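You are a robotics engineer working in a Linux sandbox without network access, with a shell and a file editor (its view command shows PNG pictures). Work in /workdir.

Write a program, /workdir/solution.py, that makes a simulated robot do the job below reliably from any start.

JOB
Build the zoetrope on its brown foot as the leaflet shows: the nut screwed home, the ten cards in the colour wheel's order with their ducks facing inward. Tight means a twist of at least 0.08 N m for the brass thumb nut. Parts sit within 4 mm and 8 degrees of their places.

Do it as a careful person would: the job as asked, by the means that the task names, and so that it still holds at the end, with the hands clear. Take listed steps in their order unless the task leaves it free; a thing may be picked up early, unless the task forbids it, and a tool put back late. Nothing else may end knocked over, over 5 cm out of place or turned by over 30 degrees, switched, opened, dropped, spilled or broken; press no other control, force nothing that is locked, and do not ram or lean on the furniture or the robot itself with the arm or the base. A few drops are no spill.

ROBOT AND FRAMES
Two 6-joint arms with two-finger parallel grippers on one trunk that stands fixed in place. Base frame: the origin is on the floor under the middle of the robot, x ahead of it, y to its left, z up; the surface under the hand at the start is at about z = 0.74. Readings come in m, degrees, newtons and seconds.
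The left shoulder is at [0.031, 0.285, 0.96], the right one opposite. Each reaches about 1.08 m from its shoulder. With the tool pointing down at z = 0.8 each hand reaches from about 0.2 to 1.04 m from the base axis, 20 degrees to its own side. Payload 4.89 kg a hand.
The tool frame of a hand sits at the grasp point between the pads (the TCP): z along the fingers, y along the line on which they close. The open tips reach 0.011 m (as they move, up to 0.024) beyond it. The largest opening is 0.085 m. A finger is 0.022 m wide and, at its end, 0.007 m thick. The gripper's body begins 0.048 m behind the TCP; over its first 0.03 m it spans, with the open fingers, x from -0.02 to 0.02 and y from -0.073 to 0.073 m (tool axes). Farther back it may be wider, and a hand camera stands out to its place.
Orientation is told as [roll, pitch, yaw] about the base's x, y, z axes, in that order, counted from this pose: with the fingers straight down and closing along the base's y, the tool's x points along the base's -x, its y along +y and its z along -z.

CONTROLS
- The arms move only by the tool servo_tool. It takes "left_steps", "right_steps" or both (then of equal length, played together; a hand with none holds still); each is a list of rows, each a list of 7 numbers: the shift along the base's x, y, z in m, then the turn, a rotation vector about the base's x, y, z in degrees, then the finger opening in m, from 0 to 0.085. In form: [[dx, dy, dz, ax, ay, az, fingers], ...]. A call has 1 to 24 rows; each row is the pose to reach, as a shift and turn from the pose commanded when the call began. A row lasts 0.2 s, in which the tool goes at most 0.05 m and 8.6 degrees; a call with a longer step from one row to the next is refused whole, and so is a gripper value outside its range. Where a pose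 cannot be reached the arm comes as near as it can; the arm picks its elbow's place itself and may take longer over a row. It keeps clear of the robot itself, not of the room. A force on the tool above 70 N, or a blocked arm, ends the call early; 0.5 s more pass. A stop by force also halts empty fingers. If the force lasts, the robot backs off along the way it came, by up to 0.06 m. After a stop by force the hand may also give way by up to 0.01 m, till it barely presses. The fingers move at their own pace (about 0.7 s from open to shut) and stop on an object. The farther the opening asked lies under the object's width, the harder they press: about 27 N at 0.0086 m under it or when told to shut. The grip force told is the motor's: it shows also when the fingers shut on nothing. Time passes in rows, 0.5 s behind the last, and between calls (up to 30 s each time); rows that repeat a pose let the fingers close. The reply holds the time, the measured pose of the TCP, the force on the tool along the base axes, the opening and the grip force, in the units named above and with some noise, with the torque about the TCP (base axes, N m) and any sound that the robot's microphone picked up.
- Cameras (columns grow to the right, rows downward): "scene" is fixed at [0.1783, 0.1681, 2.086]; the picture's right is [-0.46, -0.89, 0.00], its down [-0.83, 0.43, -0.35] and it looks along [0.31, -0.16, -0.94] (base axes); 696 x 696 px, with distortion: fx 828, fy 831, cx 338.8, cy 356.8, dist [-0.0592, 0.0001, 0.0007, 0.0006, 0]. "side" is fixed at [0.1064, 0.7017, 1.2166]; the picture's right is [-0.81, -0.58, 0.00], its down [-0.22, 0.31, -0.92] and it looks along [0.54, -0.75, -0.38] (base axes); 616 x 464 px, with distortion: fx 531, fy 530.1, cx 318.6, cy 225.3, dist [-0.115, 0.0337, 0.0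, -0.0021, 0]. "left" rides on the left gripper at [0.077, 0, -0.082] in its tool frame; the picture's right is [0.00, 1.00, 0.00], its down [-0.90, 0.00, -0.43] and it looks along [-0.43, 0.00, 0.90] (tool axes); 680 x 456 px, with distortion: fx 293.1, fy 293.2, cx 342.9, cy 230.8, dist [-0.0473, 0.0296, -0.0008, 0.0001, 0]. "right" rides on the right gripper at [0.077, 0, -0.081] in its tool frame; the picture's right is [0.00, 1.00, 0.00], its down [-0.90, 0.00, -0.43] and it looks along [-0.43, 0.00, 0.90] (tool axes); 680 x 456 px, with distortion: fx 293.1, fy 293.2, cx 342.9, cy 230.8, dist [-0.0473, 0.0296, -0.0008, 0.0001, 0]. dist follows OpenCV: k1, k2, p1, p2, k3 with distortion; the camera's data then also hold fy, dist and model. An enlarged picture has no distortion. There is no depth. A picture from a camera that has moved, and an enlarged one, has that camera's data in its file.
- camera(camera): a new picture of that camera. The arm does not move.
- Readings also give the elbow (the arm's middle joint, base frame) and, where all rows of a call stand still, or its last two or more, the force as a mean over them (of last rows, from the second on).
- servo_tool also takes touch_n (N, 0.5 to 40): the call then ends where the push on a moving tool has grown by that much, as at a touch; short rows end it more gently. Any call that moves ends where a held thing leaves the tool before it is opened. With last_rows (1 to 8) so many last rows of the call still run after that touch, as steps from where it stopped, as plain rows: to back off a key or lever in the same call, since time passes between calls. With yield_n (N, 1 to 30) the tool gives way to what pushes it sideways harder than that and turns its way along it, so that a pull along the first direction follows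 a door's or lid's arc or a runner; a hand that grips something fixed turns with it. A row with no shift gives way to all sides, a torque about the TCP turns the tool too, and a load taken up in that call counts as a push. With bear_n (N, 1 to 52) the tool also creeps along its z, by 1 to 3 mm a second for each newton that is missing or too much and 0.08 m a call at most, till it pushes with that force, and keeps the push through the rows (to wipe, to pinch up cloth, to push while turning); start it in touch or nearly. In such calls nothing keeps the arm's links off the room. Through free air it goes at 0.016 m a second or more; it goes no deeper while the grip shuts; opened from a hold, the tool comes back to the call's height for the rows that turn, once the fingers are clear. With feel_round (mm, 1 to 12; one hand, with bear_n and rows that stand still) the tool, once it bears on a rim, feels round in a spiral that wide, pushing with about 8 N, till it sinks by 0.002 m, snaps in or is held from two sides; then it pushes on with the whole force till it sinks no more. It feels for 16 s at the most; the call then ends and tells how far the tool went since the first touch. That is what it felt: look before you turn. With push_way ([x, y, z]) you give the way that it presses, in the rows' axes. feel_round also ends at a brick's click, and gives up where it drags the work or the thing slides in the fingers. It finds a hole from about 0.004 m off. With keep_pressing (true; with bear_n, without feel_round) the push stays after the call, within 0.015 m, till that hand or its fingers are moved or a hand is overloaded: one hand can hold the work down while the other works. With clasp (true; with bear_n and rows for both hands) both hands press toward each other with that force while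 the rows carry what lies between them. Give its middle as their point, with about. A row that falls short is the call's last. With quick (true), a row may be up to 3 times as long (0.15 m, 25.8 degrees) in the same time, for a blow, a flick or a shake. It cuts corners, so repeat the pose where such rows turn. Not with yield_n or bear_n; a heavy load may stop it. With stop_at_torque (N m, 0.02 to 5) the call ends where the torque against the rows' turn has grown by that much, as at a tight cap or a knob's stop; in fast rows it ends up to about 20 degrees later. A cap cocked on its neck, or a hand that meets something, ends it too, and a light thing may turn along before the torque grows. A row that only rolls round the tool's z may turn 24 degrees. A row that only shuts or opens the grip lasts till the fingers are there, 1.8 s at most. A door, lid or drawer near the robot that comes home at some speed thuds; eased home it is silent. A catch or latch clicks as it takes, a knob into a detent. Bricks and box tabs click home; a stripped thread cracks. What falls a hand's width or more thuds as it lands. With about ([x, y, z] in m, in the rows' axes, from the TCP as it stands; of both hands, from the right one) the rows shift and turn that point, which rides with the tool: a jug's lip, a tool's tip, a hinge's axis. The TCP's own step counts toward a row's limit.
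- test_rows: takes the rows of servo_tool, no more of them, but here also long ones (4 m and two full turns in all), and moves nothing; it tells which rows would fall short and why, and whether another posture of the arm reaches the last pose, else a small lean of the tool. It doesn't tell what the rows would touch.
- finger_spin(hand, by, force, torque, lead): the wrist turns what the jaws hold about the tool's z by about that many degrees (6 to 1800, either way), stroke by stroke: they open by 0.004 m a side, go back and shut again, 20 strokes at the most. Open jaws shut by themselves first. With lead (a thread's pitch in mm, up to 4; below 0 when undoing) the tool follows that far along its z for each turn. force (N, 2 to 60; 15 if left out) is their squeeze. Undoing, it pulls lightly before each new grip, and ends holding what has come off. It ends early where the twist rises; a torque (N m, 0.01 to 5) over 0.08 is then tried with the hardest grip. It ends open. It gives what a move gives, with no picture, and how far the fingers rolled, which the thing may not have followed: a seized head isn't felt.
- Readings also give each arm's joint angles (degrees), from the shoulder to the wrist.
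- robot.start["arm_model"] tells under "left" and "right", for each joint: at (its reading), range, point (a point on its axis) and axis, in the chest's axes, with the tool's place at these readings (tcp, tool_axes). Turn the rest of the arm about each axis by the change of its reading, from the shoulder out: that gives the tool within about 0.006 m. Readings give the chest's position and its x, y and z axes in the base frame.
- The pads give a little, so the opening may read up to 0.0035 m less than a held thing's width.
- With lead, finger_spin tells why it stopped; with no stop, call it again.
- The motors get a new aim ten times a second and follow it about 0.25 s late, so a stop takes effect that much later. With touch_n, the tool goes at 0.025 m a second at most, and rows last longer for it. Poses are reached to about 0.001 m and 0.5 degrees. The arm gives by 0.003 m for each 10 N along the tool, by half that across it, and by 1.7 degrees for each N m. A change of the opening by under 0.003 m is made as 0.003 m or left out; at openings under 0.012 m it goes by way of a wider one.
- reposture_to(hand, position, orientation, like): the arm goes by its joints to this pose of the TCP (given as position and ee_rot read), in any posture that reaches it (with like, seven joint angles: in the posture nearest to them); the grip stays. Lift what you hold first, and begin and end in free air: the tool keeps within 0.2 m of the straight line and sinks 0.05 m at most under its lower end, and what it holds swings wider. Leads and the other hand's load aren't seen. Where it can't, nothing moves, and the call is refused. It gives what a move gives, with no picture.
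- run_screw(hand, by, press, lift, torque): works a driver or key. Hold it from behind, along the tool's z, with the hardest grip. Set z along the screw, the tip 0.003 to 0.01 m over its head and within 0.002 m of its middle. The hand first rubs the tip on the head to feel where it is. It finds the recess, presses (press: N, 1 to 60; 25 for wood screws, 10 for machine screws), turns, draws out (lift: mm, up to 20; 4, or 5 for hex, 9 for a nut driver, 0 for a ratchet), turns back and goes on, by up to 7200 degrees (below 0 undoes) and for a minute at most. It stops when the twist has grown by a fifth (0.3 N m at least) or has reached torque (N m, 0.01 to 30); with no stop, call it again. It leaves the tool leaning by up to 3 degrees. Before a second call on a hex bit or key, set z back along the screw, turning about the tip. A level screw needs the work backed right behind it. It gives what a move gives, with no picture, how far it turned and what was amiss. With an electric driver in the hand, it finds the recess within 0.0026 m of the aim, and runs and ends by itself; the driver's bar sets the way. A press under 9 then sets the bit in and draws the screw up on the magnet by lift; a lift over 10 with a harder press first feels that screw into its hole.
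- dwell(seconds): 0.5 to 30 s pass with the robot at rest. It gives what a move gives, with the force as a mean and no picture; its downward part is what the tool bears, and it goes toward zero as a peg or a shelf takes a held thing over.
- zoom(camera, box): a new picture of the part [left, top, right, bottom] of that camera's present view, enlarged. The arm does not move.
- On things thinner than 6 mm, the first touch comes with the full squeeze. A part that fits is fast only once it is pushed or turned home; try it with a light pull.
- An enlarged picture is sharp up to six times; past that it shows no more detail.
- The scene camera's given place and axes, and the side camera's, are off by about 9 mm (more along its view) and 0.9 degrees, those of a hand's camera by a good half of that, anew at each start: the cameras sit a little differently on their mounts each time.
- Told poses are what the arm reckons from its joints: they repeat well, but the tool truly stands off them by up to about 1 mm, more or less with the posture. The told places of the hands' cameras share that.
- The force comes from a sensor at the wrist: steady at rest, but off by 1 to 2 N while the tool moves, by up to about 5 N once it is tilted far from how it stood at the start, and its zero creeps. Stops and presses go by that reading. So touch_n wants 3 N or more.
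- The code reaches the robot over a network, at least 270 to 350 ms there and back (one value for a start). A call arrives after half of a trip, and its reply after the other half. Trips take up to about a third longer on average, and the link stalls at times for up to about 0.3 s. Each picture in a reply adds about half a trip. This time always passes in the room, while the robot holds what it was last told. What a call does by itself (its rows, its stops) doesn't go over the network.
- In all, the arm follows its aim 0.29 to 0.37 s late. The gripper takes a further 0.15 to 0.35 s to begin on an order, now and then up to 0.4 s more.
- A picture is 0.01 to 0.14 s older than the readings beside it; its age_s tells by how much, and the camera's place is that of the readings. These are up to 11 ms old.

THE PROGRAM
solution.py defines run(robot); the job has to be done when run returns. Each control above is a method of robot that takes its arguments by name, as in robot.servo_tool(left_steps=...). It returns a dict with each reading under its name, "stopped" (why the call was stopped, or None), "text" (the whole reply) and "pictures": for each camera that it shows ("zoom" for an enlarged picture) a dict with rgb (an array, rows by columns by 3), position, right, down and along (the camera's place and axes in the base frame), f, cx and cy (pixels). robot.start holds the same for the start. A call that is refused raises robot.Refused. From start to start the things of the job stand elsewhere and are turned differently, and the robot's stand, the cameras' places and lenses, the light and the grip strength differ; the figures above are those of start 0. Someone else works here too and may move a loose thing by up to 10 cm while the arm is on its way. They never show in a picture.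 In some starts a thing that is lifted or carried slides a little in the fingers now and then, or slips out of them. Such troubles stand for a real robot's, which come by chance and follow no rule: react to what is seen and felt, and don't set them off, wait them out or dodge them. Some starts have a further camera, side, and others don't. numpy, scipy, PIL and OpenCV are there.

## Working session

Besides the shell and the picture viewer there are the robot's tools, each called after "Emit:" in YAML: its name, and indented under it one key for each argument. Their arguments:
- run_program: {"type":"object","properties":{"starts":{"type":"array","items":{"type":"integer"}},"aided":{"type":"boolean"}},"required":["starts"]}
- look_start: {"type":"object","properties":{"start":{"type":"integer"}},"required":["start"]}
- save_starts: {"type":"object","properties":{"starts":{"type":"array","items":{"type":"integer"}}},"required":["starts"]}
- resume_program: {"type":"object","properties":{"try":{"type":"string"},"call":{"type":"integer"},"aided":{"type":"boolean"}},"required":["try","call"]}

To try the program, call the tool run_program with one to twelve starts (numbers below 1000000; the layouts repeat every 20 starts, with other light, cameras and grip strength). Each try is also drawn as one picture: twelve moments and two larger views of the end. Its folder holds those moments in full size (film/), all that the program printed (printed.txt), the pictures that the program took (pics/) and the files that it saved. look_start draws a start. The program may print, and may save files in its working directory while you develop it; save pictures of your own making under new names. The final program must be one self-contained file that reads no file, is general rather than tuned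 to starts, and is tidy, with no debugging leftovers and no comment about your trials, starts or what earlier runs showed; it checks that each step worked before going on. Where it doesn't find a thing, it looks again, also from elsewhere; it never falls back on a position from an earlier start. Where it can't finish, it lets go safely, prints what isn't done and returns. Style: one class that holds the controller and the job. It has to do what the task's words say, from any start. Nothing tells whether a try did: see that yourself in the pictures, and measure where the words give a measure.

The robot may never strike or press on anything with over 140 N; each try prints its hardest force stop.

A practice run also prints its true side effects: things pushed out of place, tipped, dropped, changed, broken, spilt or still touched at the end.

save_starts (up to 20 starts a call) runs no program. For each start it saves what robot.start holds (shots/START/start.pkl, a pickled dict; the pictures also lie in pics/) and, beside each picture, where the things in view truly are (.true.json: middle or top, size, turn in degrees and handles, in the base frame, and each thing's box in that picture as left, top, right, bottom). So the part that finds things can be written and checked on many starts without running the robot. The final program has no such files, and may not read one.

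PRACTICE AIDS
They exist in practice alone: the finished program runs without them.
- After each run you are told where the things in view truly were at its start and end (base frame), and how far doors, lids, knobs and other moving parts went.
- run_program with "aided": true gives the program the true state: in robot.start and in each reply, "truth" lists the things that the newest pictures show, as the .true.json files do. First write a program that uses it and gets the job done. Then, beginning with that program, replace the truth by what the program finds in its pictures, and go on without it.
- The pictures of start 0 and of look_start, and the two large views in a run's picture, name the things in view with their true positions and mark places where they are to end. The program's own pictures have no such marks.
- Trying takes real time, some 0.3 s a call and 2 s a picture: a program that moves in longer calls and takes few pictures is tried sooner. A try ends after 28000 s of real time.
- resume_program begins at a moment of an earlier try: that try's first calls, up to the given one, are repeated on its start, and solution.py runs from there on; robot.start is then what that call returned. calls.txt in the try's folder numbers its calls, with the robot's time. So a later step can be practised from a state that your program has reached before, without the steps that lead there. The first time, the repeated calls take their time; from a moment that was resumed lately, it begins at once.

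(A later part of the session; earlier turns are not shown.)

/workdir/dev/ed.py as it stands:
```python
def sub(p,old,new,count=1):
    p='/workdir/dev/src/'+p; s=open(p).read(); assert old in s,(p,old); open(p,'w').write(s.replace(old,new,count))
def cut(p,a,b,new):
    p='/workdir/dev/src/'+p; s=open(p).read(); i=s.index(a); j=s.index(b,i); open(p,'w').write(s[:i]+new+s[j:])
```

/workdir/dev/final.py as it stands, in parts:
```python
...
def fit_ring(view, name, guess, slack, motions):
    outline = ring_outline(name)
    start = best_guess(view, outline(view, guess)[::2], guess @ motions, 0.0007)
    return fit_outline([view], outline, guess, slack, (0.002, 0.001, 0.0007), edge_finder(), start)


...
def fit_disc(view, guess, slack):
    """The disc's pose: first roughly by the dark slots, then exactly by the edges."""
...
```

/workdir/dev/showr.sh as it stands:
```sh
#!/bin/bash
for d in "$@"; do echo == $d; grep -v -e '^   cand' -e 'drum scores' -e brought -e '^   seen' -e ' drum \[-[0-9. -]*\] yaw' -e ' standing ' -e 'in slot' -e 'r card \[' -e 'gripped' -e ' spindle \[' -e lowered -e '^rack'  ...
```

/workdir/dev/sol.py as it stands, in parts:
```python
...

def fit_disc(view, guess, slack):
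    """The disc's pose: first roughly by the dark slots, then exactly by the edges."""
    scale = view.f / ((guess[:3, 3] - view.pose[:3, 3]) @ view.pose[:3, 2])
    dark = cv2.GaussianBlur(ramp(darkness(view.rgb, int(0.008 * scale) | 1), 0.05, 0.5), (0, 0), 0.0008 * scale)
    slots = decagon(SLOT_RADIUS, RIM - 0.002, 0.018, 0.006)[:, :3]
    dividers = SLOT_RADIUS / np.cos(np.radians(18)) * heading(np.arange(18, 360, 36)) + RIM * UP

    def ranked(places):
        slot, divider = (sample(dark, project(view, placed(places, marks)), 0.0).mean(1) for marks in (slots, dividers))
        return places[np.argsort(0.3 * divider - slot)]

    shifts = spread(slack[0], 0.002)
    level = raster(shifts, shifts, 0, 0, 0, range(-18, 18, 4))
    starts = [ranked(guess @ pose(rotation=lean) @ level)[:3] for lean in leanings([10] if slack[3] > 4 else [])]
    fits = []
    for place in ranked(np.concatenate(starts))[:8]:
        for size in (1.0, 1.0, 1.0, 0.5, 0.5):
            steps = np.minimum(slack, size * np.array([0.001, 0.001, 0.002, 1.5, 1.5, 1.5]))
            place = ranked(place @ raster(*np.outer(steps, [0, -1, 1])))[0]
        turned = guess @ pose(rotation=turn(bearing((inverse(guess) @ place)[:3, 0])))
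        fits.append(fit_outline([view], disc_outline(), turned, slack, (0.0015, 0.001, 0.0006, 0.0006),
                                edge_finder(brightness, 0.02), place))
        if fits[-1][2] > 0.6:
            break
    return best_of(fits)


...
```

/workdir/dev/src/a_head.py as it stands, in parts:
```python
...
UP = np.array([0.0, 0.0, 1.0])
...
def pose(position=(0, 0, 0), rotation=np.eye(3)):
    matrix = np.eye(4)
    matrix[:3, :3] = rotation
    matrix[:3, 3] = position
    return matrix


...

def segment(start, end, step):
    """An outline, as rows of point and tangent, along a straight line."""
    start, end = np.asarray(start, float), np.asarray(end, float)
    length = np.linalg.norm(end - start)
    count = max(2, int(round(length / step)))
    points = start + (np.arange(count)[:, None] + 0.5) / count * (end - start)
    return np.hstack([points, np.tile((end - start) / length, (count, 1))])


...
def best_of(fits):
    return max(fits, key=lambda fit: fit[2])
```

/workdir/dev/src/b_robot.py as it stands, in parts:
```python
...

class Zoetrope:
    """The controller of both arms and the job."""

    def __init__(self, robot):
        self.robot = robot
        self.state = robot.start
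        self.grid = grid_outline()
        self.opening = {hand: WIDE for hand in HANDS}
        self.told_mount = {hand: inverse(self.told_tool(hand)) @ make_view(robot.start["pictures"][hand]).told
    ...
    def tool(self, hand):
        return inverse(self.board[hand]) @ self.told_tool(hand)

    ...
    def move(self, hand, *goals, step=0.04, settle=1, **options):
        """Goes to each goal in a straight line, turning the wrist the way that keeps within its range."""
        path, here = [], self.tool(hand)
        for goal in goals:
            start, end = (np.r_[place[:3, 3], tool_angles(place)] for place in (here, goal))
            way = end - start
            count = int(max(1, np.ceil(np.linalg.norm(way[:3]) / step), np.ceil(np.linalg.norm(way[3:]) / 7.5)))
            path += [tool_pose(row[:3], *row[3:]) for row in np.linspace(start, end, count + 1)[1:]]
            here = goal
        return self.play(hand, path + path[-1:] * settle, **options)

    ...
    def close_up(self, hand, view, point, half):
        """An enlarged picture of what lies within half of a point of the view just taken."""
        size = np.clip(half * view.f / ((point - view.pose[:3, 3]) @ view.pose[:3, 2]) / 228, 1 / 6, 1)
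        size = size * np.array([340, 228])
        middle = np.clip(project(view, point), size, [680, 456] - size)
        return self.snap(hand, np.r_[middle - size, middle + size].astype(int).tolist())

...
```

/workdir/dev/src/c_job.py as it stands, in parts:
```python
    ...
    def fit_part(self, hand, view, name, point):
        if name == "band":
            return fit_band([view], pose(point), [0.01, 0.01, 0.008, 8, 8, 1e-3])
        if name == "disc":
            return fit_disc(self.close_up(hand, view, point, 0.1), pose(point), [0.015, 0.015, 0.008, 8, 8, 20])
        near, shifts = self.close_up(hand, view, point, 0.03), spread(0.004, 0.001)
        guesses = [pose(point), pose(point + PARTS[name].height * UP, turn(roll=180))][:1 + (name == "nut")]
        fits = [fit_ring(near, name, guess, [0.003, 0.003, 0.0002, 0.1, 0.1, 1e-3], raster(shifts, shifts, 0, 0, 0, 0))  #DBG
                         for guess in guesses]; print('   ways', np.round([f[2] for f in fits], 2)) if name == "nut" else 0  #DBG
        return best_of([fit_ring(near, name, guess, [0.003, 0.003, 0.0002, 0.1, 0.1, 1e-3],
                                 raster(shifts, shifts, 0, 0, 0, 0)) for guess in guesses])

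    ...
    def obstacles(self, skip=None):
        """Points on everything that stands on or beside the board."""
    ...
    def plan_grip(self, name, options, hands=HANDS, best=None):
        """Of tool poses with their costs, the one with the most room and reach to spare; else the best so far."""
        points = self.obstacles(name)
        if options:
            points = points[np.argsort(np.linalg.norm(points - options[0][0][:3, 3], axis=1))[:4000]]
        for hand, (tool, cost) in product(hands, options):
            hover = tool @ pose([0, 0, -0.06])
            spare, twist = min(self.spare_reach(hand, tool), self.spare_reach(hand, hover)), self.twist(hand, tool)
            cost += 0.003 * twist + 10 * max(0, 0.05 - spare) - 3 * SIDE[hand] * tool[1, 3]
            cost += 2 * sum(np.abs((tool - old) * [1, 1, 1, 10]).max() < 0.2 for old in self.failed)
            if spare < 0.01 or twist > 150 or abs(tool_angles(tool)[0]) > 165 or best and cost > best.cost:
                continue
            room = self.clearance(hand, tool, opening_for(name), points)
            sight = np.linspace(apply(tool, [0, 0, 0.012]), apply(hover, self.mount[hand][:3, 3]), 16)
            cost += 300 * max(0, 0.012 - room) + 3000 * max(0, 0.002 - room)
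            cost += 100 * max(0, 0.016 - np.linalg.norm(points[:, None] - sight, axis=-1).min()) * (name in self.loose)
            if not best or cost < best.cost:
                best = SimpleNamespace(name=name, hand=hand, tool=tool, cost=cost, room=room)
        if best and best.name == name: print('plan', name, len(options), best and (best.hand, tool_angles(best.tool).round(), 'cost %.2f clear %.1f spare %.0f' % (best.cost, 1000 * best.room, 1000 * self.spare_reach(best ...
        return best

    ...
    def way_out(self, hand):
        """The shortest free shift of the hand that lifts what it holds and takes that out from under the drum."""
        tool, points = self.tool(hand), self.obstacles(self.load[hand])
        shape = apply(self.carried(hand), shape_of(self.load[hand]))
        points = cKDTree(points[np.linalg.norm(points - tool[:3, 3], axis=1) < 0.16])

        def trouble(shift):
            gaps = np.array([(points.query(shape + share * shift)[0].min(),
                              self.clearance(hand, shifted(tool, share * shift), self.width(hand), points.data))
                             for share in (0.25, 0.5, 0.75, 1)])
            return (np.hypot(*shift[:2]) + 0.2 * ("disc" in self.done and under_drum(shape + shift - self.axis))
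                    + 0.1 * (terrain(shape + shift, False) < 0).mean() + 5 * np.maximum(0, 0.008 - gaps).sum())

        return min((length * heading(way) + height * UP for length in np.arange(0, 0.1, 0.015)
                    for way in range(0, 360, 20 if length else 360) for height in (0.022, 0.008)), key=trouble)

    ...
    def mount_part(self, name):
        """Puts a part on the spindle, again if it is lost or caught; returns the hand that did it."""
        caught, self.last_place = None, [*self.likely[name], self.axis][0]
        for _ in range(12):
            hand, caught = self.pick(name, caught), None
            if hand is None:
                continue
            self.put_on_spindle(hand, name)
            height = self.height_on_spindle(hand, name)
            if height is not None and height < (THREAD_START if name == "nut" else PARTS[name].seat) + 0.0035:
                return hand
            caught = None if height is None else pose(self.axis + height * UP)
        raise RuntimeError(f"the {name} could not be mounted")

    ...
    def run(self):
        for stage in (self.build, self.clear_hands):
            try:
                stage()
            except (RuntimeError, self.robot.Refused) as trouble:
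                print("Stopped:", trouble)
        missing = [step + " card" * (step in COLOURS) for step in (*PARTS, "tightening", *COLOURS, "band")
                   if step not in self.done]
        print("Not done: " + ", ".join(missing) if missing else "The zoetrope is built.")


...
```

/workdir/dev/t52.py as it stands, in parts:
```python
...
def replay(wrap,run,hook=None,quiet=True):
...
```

```bash
cd /workdir/dev; cat > sr.sh <<'E'
#!/bin/bash
for s in "$@"; do ./showr.sh $s | grep -v -e 'INJECTED' -e 'measure.*share [01].[06-9]' -e 'on spindle.*share 0.[0-2]' -e '^plan.*clear [1-9][0-9]\.' -e tight -e MOUNTED -e 'band held' -e '^$' -e 'search.*share [0-9.]*$' | sed 's/ \[[0-9. ]*\]  TRUE [a-z]*/ T/; s/  TRUE [a-z]*/ T/; s/\.0,/,/g' | cut -c1-110; done
E
chmod +x sr.sh; ./sr.sh 031_start2016 | head -70;  ./sr.sh 031_start2063 031_start2044 031_start2050 031_start2058 031_start2045 | grep -v 'on spindle'
```

```text
== 031_start2016
139 r on spindle bead [-60.2 0.4 26.4] tilt 0.0 share 1.00
175 l measure disc [-175.3 196.9 -9.8] tilt 10.6 share 0.24 T [-176, 200, 18, 11]
231 r search disc [-175.7 200.4 13.5] tilt 10.6 share 0.89 T [-176, 200, 18, 11]
251 l STOP the held thing left the tool 
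263 l measure disc [-183.3 197.3 -12.3] tilt 12.4 share 0.21 T [-185, 202, 17, 10]
318 r search disc [-184.3 201.7 12.1] tilt 9.6 share 0.89 T [-185, 202, 17, 10]
363 l on spindle disc [-60.2 -0. 39.9] tilt 0.1 share 0.85
435 r on spindle washer [-60.1 0. 82.4] tilt 0.0 share 0.49
plan washer 96 ('right', ([150., -0., -8.]), 'cost 3.81 clear 2.5 spare 221')
472 r on spindle washer [-60.1 -0. 82.6] tilt 0.0 share 0.44
plan washer 360 ('right', ([-20., 0., 15.]), 'cost 9.38 clear 0.7 spare 194')
491 r lift [ 3. 15. 22.]
504 r STOP touch 
504 r laid down [-120. 180. 0.]
542 l on spindle washer [-60.3 -0.3 79.6] tilt 0.0 share 0.82
632 r search nut [-25.5 19.7 51.8] tilt 179.5 share 0.73 T [-25, 20, 51, 179]
plan nut 468 ('left', ([-150., 0., -15.]), 'cost 18.21 clear 1.6 spare 138')
658 l lift [ 0. 0. 22.]
673 l STOP touch 
673 l laid down [-120. 180. 0.]
733 r search nut [-132.8 179.6 8.2] tilt 179.8 share 0.82 T [-133, 180, 7, 180]
750 l lift [ 0. 0. 22.]
763 l laid down [-120. 180. 0.]
771 l measure nut [-110.7 172.4 14. ] tilt 180.0 share 0.26 T [-115, 178, 13, 90]
824 r search nut [-116.1 178.3 13.1] tilt 89.1 share 0.58 T [-115, 178, 13, 90]
842 l lift [ 0. 0. 22.]
854 l laid down [-120. 180. 0.]
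946 r search nut [-64.3 40. 51.4] tilt 178.8 share 0.72 T [-64, 40, 50, 179]
plan nut 468 ('left', ([-80., 0., -15.]), 'cost 19.37 clear 1.2 spare 255')
968 l lift [ 0. 0. 22.]
980 l STOP touch 
980 l laid down [-120. 180. 0.]
1040 r search nut [-134.5 179.9 8.1] tilt 179.8 share 0.80 T [-134, 180, 7, 180]
1056 l lift [ 0. 0. 22.]
1070 l laid down [-120. 180. 0.]
1078 l measure nut [-114.7 167.6 14. ] tilt 180.0 share 0.32 T [-120, 172, 13, 90]
1131 r search nut [-120.4 173. 13.2] tilt 89.1 share 0.59 T [-120, 172, 13, 90]
1148 l lift [ 0. 0. 22.]
1160 l laid down [-120. 180. 0.]
1254 r search nut [-63.9 35.8 51.6] tilt 179.2 share 0.74 T [-64, 36, 51, 179]
plan nut 468 ('left', ([-80., 0., -30.]), 'cost 15.31 clear 2.3 spare 300')
1278 l lift [ 0. 0. 22.]
1291 l STOP touch 
1291 l laid down [-120. 180. 0.]
1298 l measure nut [-109. 187. 14.] tilt 180.0 share 0.25 T [-118, 186, 13, 90]
1352 r search nut [-116.9 185.7 13.1] tilt 89.2 share 0.63 T [-118, 186, 13, 90]
1368 l lift [ 0. 0. 22.]
1379 l laid down [-120. 180. 0.]
Stopped: the nut could not be mounted
real 1065 calls 683
== 031_start2063
224 l measure nut [-27.1 15.1 59. ] tilt 180.0 share 0.24 T [-27, 16, 57, 89]
277 r search nut [-26.3 17.1 56.6] tilt 88.9 share 0.50 T [-27, 16, 57, 89]
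plan nut 208 ('left', ([-150., 0., 0.]), 'cost 7.30 clear 3.4 spare 110')
300 l lift [ 3. 15. 22.]
314 l laid down [-120. 180. 0.]
Stopped: end of practice
real 292 calls 177
== 031_start2044
197 l measure washer [-37.3 -13. 44.9] tilt 0.0 share 0.59 T [-37, -13, 48, 0]
251 r search washer [-36.8 -13. 48.1] tilt 0.1 share 0.78 T [-37, -13, 48, 0]
plan washer 96 ('right', ([150., -0., -16.]), 'cost 3.67 clear 5.8 spare 44')
plan washer 96 ('right', ([150., 0., -16.]), 'cost 4.55 clear 2.4 spare 38')
plan washer 360 ('left', ([10., 0., 15.]), 'cost 9.53 clear 0.6 spare 86')
347 l lift [-7. 13. 22.]
357 l STOP touch 
357 l laid down [-120. 160. 0.]
Stopped: end of practice
real 337 calls 209
== 031_start2050
plan bead 96 ('left', ([-150., 0., 0.]), 'cost 3.10 clear 2.6 spare 78')
206 l measure disc [-55.4 11.5 -3. ] tilt 16.5 share 0.14 T [-86, 73, 62, 36]
262 r search disc [-85.3 70. 57.7] tilt 36.2 share 0.83 T [-86, 73, 62, 36]
plan washer 360 ('right', ([140., 0., -15.]), 'cost 4.70 clear 4.0 spare 128')
388 r lift [ 0. 0. 22.]
402 r laid down [-120. 180. 0.]
Stopped: end of practice
real 356 calls 240
== 031_start2058
Stopped: end of practice
real 190 calls 115
== 031_start2045
225 l measure nut [55.5 16.6 0. ] tilt 0.0 share 0.17 T [12, 10, 61, 1]
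277 r search nut [12.1 9.9 59.6] tilt 1.1 share 0.80 T [12, 10, 61, 1]
plan nut 96 ('right', ([15., 0., 1.]), 'cost 2.58 clear 3.5 spare 116')
Stopped: end of practice
real 265 calls 162
```

```bash
cd /workdir/dev; export OMP_NUM_THREADS=1 OPENBLAS_NUM_THREADS=1; grep -n -A12 'search disc.*share 0.89' ../runs/031_start2016/dbg.txt | head -16 | cut -c1-200; cat > t61.py <<'E'
from t52 import *
from multiprocessing import Pool
import cv2
def job(a):
    K=[]; cv2.setNumThreads(1)
    def hook(z,G):
        old=G['Zoetrope'].fit_part; cu=z.close_up
        def c(*a): z.near=cu(*a); return z.near
        def f(hand,view,name,point):
            r=old(z,hand,view,name,point)
            if name=='disc':
                K.append((point*1e3).round().tolist()+[round(r[2],2)]+[round(G['fit_disc'](z.near,G['pose'](point+d*G['UP']),[0.015, 0.015, 0.008, 8, 8, 20])[2],2) for d in (.007,.013)])
            return r
        z.close_up=c; z.fit_part=f
        def stop(*a): raise EOFError('')
        ps=z.put_on_spindle; z.put_on_spindle=lambda h,n: stop() if n=='disc' else ps(h,n)
    replay(*a,hook); return a[1],K
for r in Pool(2).imap(job,[('wrap030','030_start2028'),('wrap030','030_start2016'),('wrap031','031_start2016'),('wrap031','031_start2058')]): print(r)
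E
python3 t61.py 2>&1 | grep start
```

```text
34:[111 231s] r search disc [-175.7  200.4   13.5] tilt 10.6 share 0.89 | tcp [ -99.8 -300.2  230. ] [ 0.3  0.2 -0.1] F [-0.4, 0.1, -1.6] w 0.0848
35-   TRUE disc [-176.0, 200.0, 18.0, 11]
36-plan disc 120 ('left', array([-17.,   3., -10.]), 'cost -0.59 clear 53.1 spare 443')
37-[114 248s] l gripped disc | tcp [-180.6  200.7   39.3] [-16.7   3.2 -10.3] F [-0.7, 0.3, 0.3] w 0.0275
38-[116 251s] l STOP stopped in row 4 (left hand): the held thing left the tool; the commanded pose is now the measured one | tcp [-168.6  181.1  162.2] [-17.6   2.9  -9.1] F [-0.2, 0.4, -0.3] w 0.0
39-[121 258s] l spindle [-60.31   0.11 101.  ] share 0.47 | tcp [ 15.3 -23.  149.6] [-15.    0.3  -0. ] F [-0.5, 0.4, 0.1] w 0.0851
40-[121 258s] l on spindle disc [-57.1  -0.2  48.4] tilt 0.3 share 0.07 | tcp [ 15.3 -23.  149.6] [-15.    0.3  -0. ] F [-0.5, 0.4, 0.1] w 0.0851
41-   cand disc [([-172.0, 203.0], -0.016, 0.86), ([-202.0, 321.0], -0.016, 0.29), ([-230.0, 91.0], -0.016, 0.15)]
42-[126 263s] l measure disc [-183.3  197.3  -12.3] tilt 12.4 share 0.21 [0.19 0.21 0.08] | tcp [-141.4  181.   179.3] [-0.  -0.1  0. ] F [0.0, -0.3, -0.2] w 0.0851
43-   TRUE disc [-185.0, 202.0, 17.0, 10]
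44-[141 291s] r search disc [-184.3  201.4   12. ] tilt 9.5 share 0.86 | tcp [ -99.8 -299.9  230. ] [ 0.3  0.2 -0.1] F [-0.2, -0.3, -1.6] w 0.0848
45:[156 318s] r search disc [-184.3  201.7   12.1] tilt 9.6 share 0.89 | tcp [ -99.8 -299.9  230. ] [ 0.3  0.2 -0.1] F [-0.6, -0.2, -1.7] w 0.0848
46-   TRUE disc [-185.0, 202.0, 17.0, 10]
47-plan disc 120 ('left', array([-25.,   4.,  -9.]), 'cost -0.59 clear 51.8 spare 447')
48-[159 334s] l gripped disc | tcp [-188.9  202.1   38.3] [-24.8   4.1  -8.6] F [-0.6, 0.8, 0.1] w 0.0259
49-[162 340s] l held disc [-1.   0.5 -2.7  0.   0.6 -4.9] share 0.90 | tcp [-60.7   0.4 162.4] [-30.3   0.2  -0.1] F [0.0, 0.7, -1.5] w 0.0259
('030_start2028', [[-156.0, 172.0, 0.0, 0.74, 0.74, 0.59], [-172.0, 178.0, -2.0, 0.88, 0.88, 0.87]])
('030_start2016', [[-168.0, 192.0, -16.0, 0.22, 0.8, 0.8], [-164.0, 196.0, 0.0, 0.8, 0.8, 0.63], [-202.0, 324.0, -16.0, 0.08, 0.07, 0.09], [-166.0, 196.0, -0.0, 0.91, 0.91, 0.28]])
('031_start2016', [[-154.0, 186.0, 0.0, 0.78, 0.78, 0.78], [-166.0, 196.0, -0.0, 0.92, 0.92, 0.29]])
('031_start2058', [[-172.0, 196.0, -16.0, 0.2, 0.2, 0.76], [-164.0, 198.0, 0.0, 0.76, 0.76, 0.66], [-204.0, 314.0, -16.0, 0.08, 0.08, 0.07], [-169.0, 198.0, -1.0, 0.88, 0.88, 0.45]])
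```

```bash
cd /workdir/dev; python3 - <<'E'
from ed import *
sub('c_job.py','''            return fit_disc(self.close_up(hand, view, point, 0.1), pose(point), [0.015, 0.015, 0.008, 8, 8, 20])
''','''            near = self.close_up(hand, view, point, 0.1)
            return best_of([fit_disc(near, pose(point + up * UP), [0.015, 0.015, 0.008, 8, 8, 20]) for up in (0, 0.013)])
''')
cut('c_job.py','        fits = [fit_ring(near, name, guess, [0.003','        return best_of([fit_ring','')
sub('b_robot.py','''            count = int(max(1, np.ceil(np.linalg.norm(way[:3]) / step), np.ceil(np.linalg.norm(way[3:]) / 7.5)))
''','''            degrees = np.hypot(abs(way[3]) + abs(way[4]), way[5])
            count = int(np.ceil(max(1, np.linalg.norm(way[:3]) / step, degrees / 7.5)))
''')
sub('c_job.py','points = cKDTree(points[np.linalg.norm(points - tool[:3, 3], axis=1) < 0.16])','points = cKDTree(nearest(points, tool[:3, 3], 2000))')
sub('c_job.py','''        points = self.obstacles(name)
        if options:
            points = points[np.argsort(np.linalg.norm(points - options[0][0][:3, 3], axis=1))[:4000]]
''','''        if not options:
            return best
        points = nearest(self.obstacles(name), options[0][0][:3, 3], 4000)
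''')
sub('a_head.py','def segment(','''def nearest(points, place, count):
    return points[np.argsort(np.linalg.norm(points - place, axis=1))[:count]]


def segment(''')
sub('c_job.py','for _ in range(12):\n            hand, caught','for _ in range(16):\n            hand, caught')
sub('c_job.py','except (RuntimeError, self.robot.Refused) as trouble:','except (RuntimeError, ValueError, cv2.error, self.robot.Refused) as trouble:')
E
./final.sh; awk 'length>120{print FILENAME":"FNR": "length}' final.py | wc -l; awk 'length>120{print FNR": "$0}' final.py; grep -h ways ../runs/03[01]_*/dbg.txt | sed 's/ *ways //' | awk -F'[][ ]+' '$2>0.5||$3>0.5{printf "%s/%s ",$2,$3}'
```

```text
1986 lines
24
400:         return np.vstack([near, circle(part.hole, part.height * above, 36), far[wall_faces_camera(view, placement, far)]])
491:     return np.vstack([segment((-x, y, 0.003), (-x, y, CARD_HEIGHT), 0.002), segment((x, y, CARD_HEIGHT), (x, y, 0.003), 0.002),
535:     places = (drums[:, None] @ SLOT @ raster(spread(0.001, 0.001), 0, 0, leans, 0, 0) @ inverse(PIVOT)).reshape(-1, 4, 4)
608:     bins = tuple(np.clip((tone + 2) / step, 0, 59).astype(int) for tone, step in ((light, 0.15), (red, 0.07), (blue, 0.07)))
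621:     corners = np.array([[-1, 0, -1], [-1, 0, 1], [1, 0, 1], [1, 0, -1]]) * [CARD_WIDTH / 2 - inset, 0, CARD_HEIGHT / 2 - inset]
633:         within, round_it = (sample(image, project(view, placed(places, points)), 0.0).mean(1) for points in (inside, outside))
641:     points = np.concatenate([plane_points(np.r_[middle[:2], z], (0.18, 0.18), 0.006) for z in np.arange(0, 0.09, 0.012)])
645:                       for yaw in range(0, 360, 20 if roll < 70 else 45 if roll < 90 else 360) for spin in range(0, 180, 20)])
786:     places = np.array([pose(middle * [1, 1, 0]) @ shifts @ pose(rotation=lean) for lean in leanings([20, 40, 60, 80], 30)])
871:                  0.04 * abs(lean) + 0.3 * (lean != 0)) for lean, corner in zip(leans, 0.011 * np.sin(np.radians(leans)))]
887:     tools = [tool_pose(middle, yaw, 0, lean) for lean in (0, -15, 15, -30, 30, -40, 46, 58) for yaw in range(0, 360, 10)]
890:         cost = 0.02 * (180 - tilt_of(tool)) + 0.1 * max(0, askew(name, pose(rotation=DOWN) @ inverse(tool) @ place) - 50)
928:         tips = pose(rotation=turn(pitch=spin)) @ pose([share * (along / 2 - 0.011), 0, up / 2 - depth], turn(pitch=slant))
1230:             return best_of([fit_disc(near, pose(point + up * UP), [0.015, 0.015, 0.008, 8, 8, 20]) for up in (0, 0.013)])
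1279:                 self.travel(hand, self.within_reach(hand, tool_pose([*point[:2] + [0.02, 0], 0.16 if name in RINGS else 0.18])))
1359:         """The least distance from the gripper and its camera to these points, or from all but its fingers to the board."""
1440:             self.move(hand, self.within_reach(hand, shifted(self.tool(hand), max(0, height + 0.015 - lowest) * UP)), step=0.02)
1508:             options.append((shifted(tool, spot - np.r_[points.mean(0)[:2], points[:, 2].min()]), 0.2 * askew(name, tool @ held)))
1541:         lowest, passed = (THREAD_START, THREAD_START + 0.0025) if name == "nut" else (PARTS[name].seat, SHOULDER - 0.004)
1697:         """Pinches a card in the drum, which leans it inward, and turns the drum by it if asked; False if none is there."""
1833:                  ("width", ["left"], edge_grips("width", middle, (90, 105, 120, 240, 255, 270), (-0.5, -0.25, 0)), True)]
1870:             if self.lift_out(plan, middle @ inverse(CARD_MIDDLE)) and ready and (plan.hand == "right" or self.hand_over()):
1896:             room = apply(self.tool(hand), [[x, 0, tip_reach(0)] for x in (-0.011, 0.011)])[:, 2].min() - CARD_TOPS - 0.0015
1917:         return place is not None and np.linalg.norm(place[:3, 3] - self.axis - BAND_SEAT * UP) < 0.005 and tilt_of(place) < 4
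0.84/0.37 0.92/0.38 0.93/0.44 0.99/0.37 0.84/0.44 0.9/0.41 0.91/0.48 0.92/0.41 0.76/0.36 0.87/0.48 0.85/0.4 0.87/0.4 0.47/0.58 0.81/0.42 0.94/0.41 0.84/0.41 0.94/0.4 0.89/0.38 0.94/0.39 0.3/0.68 0.4/0.54 0.8/0.38 0.9/0.34 0.86/0.4 0.85/0.39 0.88/0.37 0.93/0.35 0.34/0.78 0.48/0.8 0.81/0.5 0.87/0.46 0.45/0.81 0.42/0.83 0.83/0.47 0.91/0.42 0.39/0.8 0.85/0.47 0.87/0.46 0.89/0.35 0.91/0.31 0.84/0.48 0.92/0.37 0.91/0.55 0.91/0.39 0.91/0.48 0.92/0.45 0.88/0.36 0.89/0.41 0.42/0.53 0.84/0.4 0.92/0.35 
```

```bash
cd /workdir/dev && ls && cat build.sh final.sh && wc -l src/*.py final.py && awk 'length>120 {print FILENAME": "FNR": "length}' src/*.py
```

```text
C.pkl
D.pkl
R.pkl
RF.pkl
__pycache__
bands.py
base.py
base2.py
build.sh
calls.py
cams.pkl
cams9.pkl
d1.txt
d2.txt
data.py
dump.py
dump2.py
ed.py
edge_401.pkl
edge_407.pkl
edge_408.pkl
edge_409.pkl
edge_416.pkl
edge_418.pkl
fal.py
final.py
final.sh
final_027.py
grab.py
harness.py
lean.py
m.jpg
m2.jpg
mont.py
nut.py
o1.png
o1.txt
o16.png
o2.txt
o3.png
rows.pkl
scene_0.jpg
scene_12.jpg
scene_18.jpg
scene_6.jpg
set2_221.pkl
set2_222.pkl
set2_223.pkl
set2_224.pkl
set2_226.pkl
set2_228.pkl
set2_230.pkl
set2_233.pkl
set2_238.pkl
set_221.pkl
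set_222.pkl
set_223.pkl
set_224.pkl
set_226.pkl
set_228.pkl
set_229.pkl
set_230.pkl
set_231.pkl
set_233.pkl
set_238.pkl
sheet.py
show.sh
showr.sh
side_0.jpg
side_12.jpg
side_18.jpg
side_6.jpg
slides.py
sol.py
sol012.py
sol015.py
sol016.py
sol017.py
sol021.py
sol028.py
sol028b.py
sol030.py
sol031.py
sr.sh
src
src_018
src_021
src_029
src_old
t1.py
t10.py
t11.py
t12.py
t13.py
t14.py
t15.py
t16.py
t17.py
t18.py
t19.py
t2.py
t20.py
t21.py
t22.py
t23.py
t24.py
t25.py
t26.py
t27.py
t28.py
t29.py
t3.py
t30.py
t31.py
t32.py
t33.py
t34.py
t35.py
t36.py
t37.py
t38.py
t39.py
t4.py
t40.py
t41.py
t42.py
t43.py
t44.py
t45.py
t46.py
t47.py
t48.py
t49.py
t5.py
t50.py
t51.py
t52.py
t53.py
t54.py
t55.py
t56.py
t57.py
t58.py
t59.py
t6.py
t60.py
t61.py
t7.py
t8.py
t9.py
top_500.pkl
top_503.pkl
top_506.pkl
top_511.pkl
tr.py
vis.py
wrap016.py
wrap018.py
wrap021.py
wrap028.py
wrap029.py
wrap030.py
wrap031.py
#!/bin/bash
cd /workdir/dev; cat src/*.py > sol.py
#!/bin/bash
# strips the development lines
cd /workdir/dev; ./build.sh; grep -v '#DBG' sol.py | cat -s > /tmp/f.py
python3 - <<'PY'
import re
s=open('/workdir/dev/sol.py').read()
s='\n'.join(l for l in s.split('\n') if '#DBG' not in l)
s=re.sub(r'\n\n\n+(    [^ ])',r'\n\n\1',s)
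s=re.sub(r'\n\n\n\n+',r'\n\n\n',s)
open('/workdir/dev/final.py','w').write(s)
compile(s,'final.py','exec')
print(len(s.split('\n')),'lines')
PY
   256 src/a_head.py
   340 src/a_parts.py
   220 src/a_search.py
   397 src/b_robot.py
   806 src/c_job.py
  1985 final.py
  4004 total
src/a_parts.py: 100: 146
src/a_parts.py: 145: 122
src/a_parts.py: 236: 127
src/a_parts.py: 280: 121
src/a_search.py: 14: 124
src/a_search.py: 27: 127
src/a_search.py: 39: 126
src/a_search.py: 47: 121
src/a_search.py: 51: 125
src/a_search.py: 193: 123
src/b_robot.py: 58: 121
src/b_robot.py: 74: 121
src/b_robot.py: 77: 121
src/b_robot.py: 115: 122
src/b_robot.py: 397: 217
src/c_job.py: 25: 121
src/c_job.py: 39: 162
src/c_job.py: 61: 125
src/c_job.py: 76: 128
src/c_job.py: 157: 123
src/c_job.py: 184: 246
src/c_job.py: 240: 127
src/c_job.py: 310: 129
src/c_job.py: 333: 143
src/c_job.py: 345: 121
src/c_job.py: 385: 130
src/c_job.py: 509: 123
src/c_job.py: 563: 153
src/c_job.py: 578: 167
src/c_job.py: 652: 121
src/c_job.py: 689: 123
src/c_job.py: 702: 202
src/c_job.py: 716: 123
src/c_job.py: 737: 125
src/c_job.py: 746: 129
```

```bash
cd /workdir/dev && cat src/a_head.py
```

```text
"""Builds the zoetrope: bead, disc, washer, nut, ten cards and band, in the leaflet's order.

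All places are in the board's frame: origin at the middle of the mat's top, x toward the
leaflet, y toward the colour wheel. The mat's printed grid gives each hand camera's pose in
that frame, and every part is measured where it lies and again in the hand.
"""
from functools import partial
from itertools import product
from types import SimpleNamespace

import cv2
import numpy as np
from scipy.ndimage import uniform_filter
from scipy.optimize import least_squares, linear_sum_assignment
from scipy.spatial import cKDTree
from scipy.spatial.transform import Rotation

HANDS = ("left", "right")
SIDE = {"left": 1.0, "right": -1.0}
DOWN = np.diag([-1.0, 1.0, -1.0])
UP = np.array([0.0, 0.0, 1.0])
FACING = np.array([0.0, 1.0, 0.0])  # where a card's duck looks, in the card's own frame
WIDE = 0.085
STEEPEST = 133.0  # the tool's axis is never nearer to upward than this

# The kit, in metres.
BOARD_THICKNESS = 0.016
MAT = np.array([0.164, 0.399])
CELL = np.array([0.049697, 0.049875])
MAT_COLOUR = np.array([121.0, 156.0, 196.0])  # every picture is balanced so that the mat has this colour
FOOT_PLACE, FOOT_RADIUS, FOOT_TOP = np.array([-0.06, 0.0, 0.0]), 0.055, 0.026
SHOULDER, THREAD_START, TIP, TIP_RADIUS = 0.088, 0.095, 0.101, 0.0021
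NUT_BOSS, NUT_TORQUE, STROKE = 0.0075, 0.12, 276.0
PARTS = {  # heights: of its wall's edges, of the fingertips on it, and of its underside when mounted
    "bead": SimpleNamespace(radius=0.011, height=0.014, hole=0.0043, wall=(0.0, 0.014), pinch=0.005, seat=0.026),
    "disc": SimpleNamespace(radius=0.014, height=0.040, hole=0.0043, wall=(0.005, 0.04), pinch=0.017, seat=0.040),
    "washer": SimpleNamespace(radius=0.013, height=0.008, hole=0.0043, wall=(0.0, 0.008), pinch=0.002, seat=0.080),
    "nut": SimpleNamespace(radius=0.0128, height=0.014, hole=0.0033, wall=(0.0046, 0.0134), pinch=0.004, seat=0.089),
}
RINGS = ("bead", "washer", "nut")
CARD_HOLDS = ("card", "width", "length")  # by its faces, or edge to edge
DISC_RADIUS, RIM, SLOT_RADIUS, SLOT_FLOOR = 0.079, 0.015, 0.066, 0.005
BAND_OUTER, BAND_INNER, BAND_HEIGHT, BAND_PINCH = 0.0746, 0.0721, 0.024, 0.009
CARD_WIDTH, CARD_THICKNESS, CARD_HEIGHT, CARD_PINCH = 0.036, 0.0024, 0.072, 0.026
DRUM = PARTS["disc"].seat
BAND_SEAT, CARD_TOPS = DRUM + RIM, DRUM + SLOT_FLOOR + CARD_HEIGHT
STATION = -90.0  # the bearing from the spindle at which the cards are put in
RACK_CORNERS, RACK_TOP, RACK_FLOOR = np.array([[-0.116, -0.351], [0.064, -0.118]]), 0.016, 0.004
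RACK_ROWS = {-0.1: (-0.175, -0.235, -0.295), -0.025: (-0.145, -0.205, -0.265, -0.325), 0.05: (-0.175, -0.235, -0.295)}
PEGS = ((0.08, 0.035), (0.08, 0.105))
WHEEL = np.array([-0.0785, 0.3385, 0.0])
COLOURS = {  # redness and blueness on a card; brightness, redness and blueness on the wheel
    "red": ((1.00, -0.12), (-0.34, 0.77, -0.05)), "orange": ((0.59, -0.73), (0.18, 0.26, -0.34)),
    "yellow": ((0.24, -0.95), (0.44, -0.01, -0.45)), "green": ((-0.56, -0.68), (0.40, -0.53, -0.59)),
    "teal": ((-0.95, -0.08), (0.41, -0.87, -0.01)), "blue": ((-0.61, 0.38), (0.25, -0.49, 0.25)),
    "purple": ((0.35, 0.60), (-0.15, 0.34, 0.57)), "pink": ((0.41, 0.19), (0.28, 0.16, 0.15)),
    "brown": ((0.37, -0.43), (-0.12, 0.30, -0.33)), "white": ((0.00, 0.00), (0.47, -0.03, 0.04)),
}


# ---------------------------------------------------------------- geometry

def pose(position=(0, 0, 0), rotation=np.eye(3)):
    matrix = np.eye(4)
    matrix[:3, :3] = rotation
    matrix[:3, 3] = position
    return matrix


def turn(yaw=0.0, roll=0.0, pitch=0.0):
    return Rotation.from_euler("xyz", [roll, pitch, yaw], degrees=True).as_matrix()


def tool_pose(position, yaw=0.0, roll=0.0, pitch=0.0):
    return pose(position, turn(yaw, roll, pitch) @ DOWN)


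def tool_angles(tool):
    """Yaw, roll and pitch of a tool pose."""
    roll, pitch, yaw = Rotation.from_matrix(tool[:3, :3] @ DOWN).as_euler("xyz", degrees=True)
    return np.array([yaw, roll, pitch])


def motion(six):
    """The pose for a shift and a rotation vector."""
    return pose(six[:3], Rotation.from_rotvec(six[3:6]).as_matrix())


def six_of(matrix):
    return np.r_[matrix[:3, 3], Rotation.from_matrix(matrix[:3, :3]).as_rotvec()]


def shifted(matrix, shift):
    return pose(shift) @ matrix


def apply(matrix, points):
    return np.asarray(points) @ matrix[:3, :3].T + matrix[:3, 3]


def inverse(matrix):
    return pose(-matrix[:3, :3].T @ matrix[:3, 3], matrix[:3, :3].T)


def heading(degrees):
    angle = np.radians(degrees)
    return np.stack([np.cos(angle), np.sin(angle), np.zeros_like(angle)], -1)


def bearing(vector):
    return np.degrees(np.arctan2(vector[1], vector[0]))


def wrap(degrees, period=360.0):
    return (degrees + period / 2) % period - period / 2


def tilt_of(matrix):
    return np.degrees(np.arccos(np.clip(matrix[2, 2], -1, 1)))


def nearest(points, place, count):
    return points[np.argsort(np.linalg.norm(points - place, axis=1))[:count]]


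def segment(start, end, step):
    """An outline, as rows of point and tangent, along a straight line."""
    start, end = np.asarray(start, float), np.asarray(end, float)
    length = np.linalg.norm(end - start)
    count = max(2, int(round(length / step)))
    points = start + (np.arange(count)[:, None] + 0.5) / count * (end - start)
    return np.hstack([points, np.tile((end - start) / length, (count, 1))])


def circle(radius, height, count=72):
    angles = np.linspace(0, 360, count, endpoint=False)
    return np.hstack([radius * heading(angles) + height * UP, heading(angles + 90)])


def grid_outline():
    """The mat's printed lines, without their crossings."""
    xs, ys = np.arange(-3, 4) * CELL[0] - 0.00025, (np.arange(16) - 7.5) * CELL[1] - 0.00025
    lines = [segment((x, a + 0.004, 0), (x, b - 0.004, 0), 0.006) for x in xs for a, b in zip(ys, ys[1:])]
    lines += [segment((a + 0.004, y, 0), (b - 0.004, y, 0), 0.006) for y in ys for a, b in zip(xs, xs[1:])]
    return np.vstack(lines)


# ---------------------------------------------------------------- pictures

def make_view(picture):
    """A picture with its camera's pose as the robot tells it."""
    u, _, v = np.linalg.svd(np.array([picture["right"], picture["down"], picture["along"]]).T)
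    told = pose(picture["position"], u @ v)
    return SimpleNamespace(rgb=np.array(picture["rgb"], np.float32), told=told, pose=told, f=picture["f"],
                           centre=np.array([picture["cx"], picture["cy"]]) - 0.5, hidden=None)


def project(view, points):
    local = (np.asarray(points) - view.pose[:3, 3]) @ view.pose[:3, :3]
    return local[..., :2] / np.maximum(local[..., 2:], 1e-4) * view.f + view.centre


def sample(image, pixels, outside=np.nan):
    flat = np.clip(pixels, -9, 9999).astype(np.float32).reshape(-1, pixels.shape[-2], 2)
    values = cv2.remap(image, flat, None, cv2.INTER_LINEAR, borderValue=[outside] * 4)
    return values.reshape(pixels.shape[:-1] + image.shape[2:])


def in_sight(view, pixels):
    """Whether these pixels lie in the picture and clear of the camera's own gripper."""
    hidden = view.hidden if view.hidden is not None else np.zeros(view.rgb.shape[:2], np.float32)
    return sample(hidden, pixels, 1.0) < 0.01


def plane_points(middle, half, step):
    """A level raster of points round a middle."""
    xs, ys = (np.arange(-round(h / step), round(h / step) + 1) * step for h in half)
    return np.stack([*np.meshgrid(xs, ys, indexing="ij"), np.zeros((len(xs), len(ys)))], -1) + middle


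def blueness(rgb):
    return (rgb[..., 2] - rgb[..., 0]) / (rgb[..., 2] + rgb[..., 0] + 20)


def find_lines(profile, offsets, scale):
    """Where a thin bright line on blue crosses each profile, and whether one does."""
    flank = np.maximum(3.0, 0.0016 * scale)[:, None]
    left, middle, right = profile(offsets - flank), profile(offsets), profile(offsets + flank)
    on_mat = (blueness(left) > 0.07) & (blueness(right) > 0.07) & (np.abs(left - right).max(-1) < 25)
    strength = np.nan_to_num(np.where(on_mat, middle[..., 0] - np.maximum(left[..., 0], right[..., 0]), 0))
    found = offsets[np.arange(len(offsets)), strength.argmax(1)]
    for _ in range(2):
        near = found[:, None] + np.linspace(-1, 1, 15) * flank
        red = np.nan_to_num(profile(near)[..., 0])
        red -= np.maximum(red[:, :1], red[:, -1:])
        red = np.clip(red - 0.15 * red.max(1, keepdims=True), 0, None) + 1e-6
        found = (red * near).sum(1) / red.sum(1)
    return found, strength.max(1) > 10


def match_outline(view, outline, placement, reach, finder):
    """Pairs outline points with image features that lie within reach, across the outline."""
    points = apply(placement, outline[:, :3])
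    pixels = project(view, points)
    seen = in_sight(view, pixels[None])[0]
    outline, points, pixels = outline[seen], points[seen], pixels[seen]
    if not len(points):
        return None
    along = project(view, points + 1e-4 * outline[:, 3:6] @ placement[:3, :3].T) - pixels
    along /= np.linalg.norm(along, axis=1, keepdims=True) + 1e-12
    across = along[:, ::-1] * [-1, 1]
    scale = view.f / ((points - view.pose[:3, 3]) @ view.pose[:3, 2])

    def profile(offsets):
        line = pixels[:, None] + offsets[..., None] * across[:, None]
        return sum(sample(view.rgb, line + k * along[:, None]) for k in (-1.5, 0, 1.5)) / 3

    span = np.maximum(reach * scale, 2.0)
    found, good = finder(profile, span[:, None] * np.linspace(-1, 1, 41), scale)
    return SimpleNamespace(view=view, points=outline[good, :3], across=across[good], scale=scale[good],
                           pixels=(pixels + found[:, None] * across)[good], looked=len(points))


def fit_outline(views, outline, guess, slack, reaches, finder, start=None):
    """Refines a thing's pose so that its outline meets the pictures.

    slack holds the expected errors of the guess along and about its own axes (m, degrees).
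    Returns the pose, how many points agree with it, and their share of those in sight.
    """
    slack = np.r_[slack[:3], np.radians(slack[3:])]
    change = np.zeros(6) if start is None else six_of(inverse(guess) @ start) / slack
    for reach in reaches:
        placement = guess @ motion(change * slack)
        matches = [match_outline(view, outline(view, placement) if callable(outline) else outline,
                                 placement, reach, finder) for view in views]
        matches = [m for m in matches if m is not None]
        if sum(len(m.points) for m in matches) < 12:
            return guess, 0, 0.0
        noise = np.concatenate([np.maximum(0.3, 0.15 * reach * m.scale) for m in matches])

        def misses(trial):
            there = guess @ motion(trial * slack)
            return np.concatenate([((project(m.view, apply(there, m.points)) - m.pixels) * m.across).sum(1)
                                   for m in matches]) / noise

        for _ in range(6):
            error = misses(change)
            slopes = np.stack([(misses(change + 1e-3 * axis) - error) / 1e-3 for axis in np.eye(6)], 1)
            weighted = slopes.T * (0.25 / (1 + error ** 2) ** 1.5)
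            change = change - np.linalg.solve(weighted @ slopes + np.eye(6), weighted @ error + change)
    agree = int((np.abs(misses(change)) < 2).sum())
    return guess @ motion(change * slack), agree, agree / sum(m.looked for m in matches)


def best_of(fits):
    return max(fits, key=lambda fit: fit[2])
```

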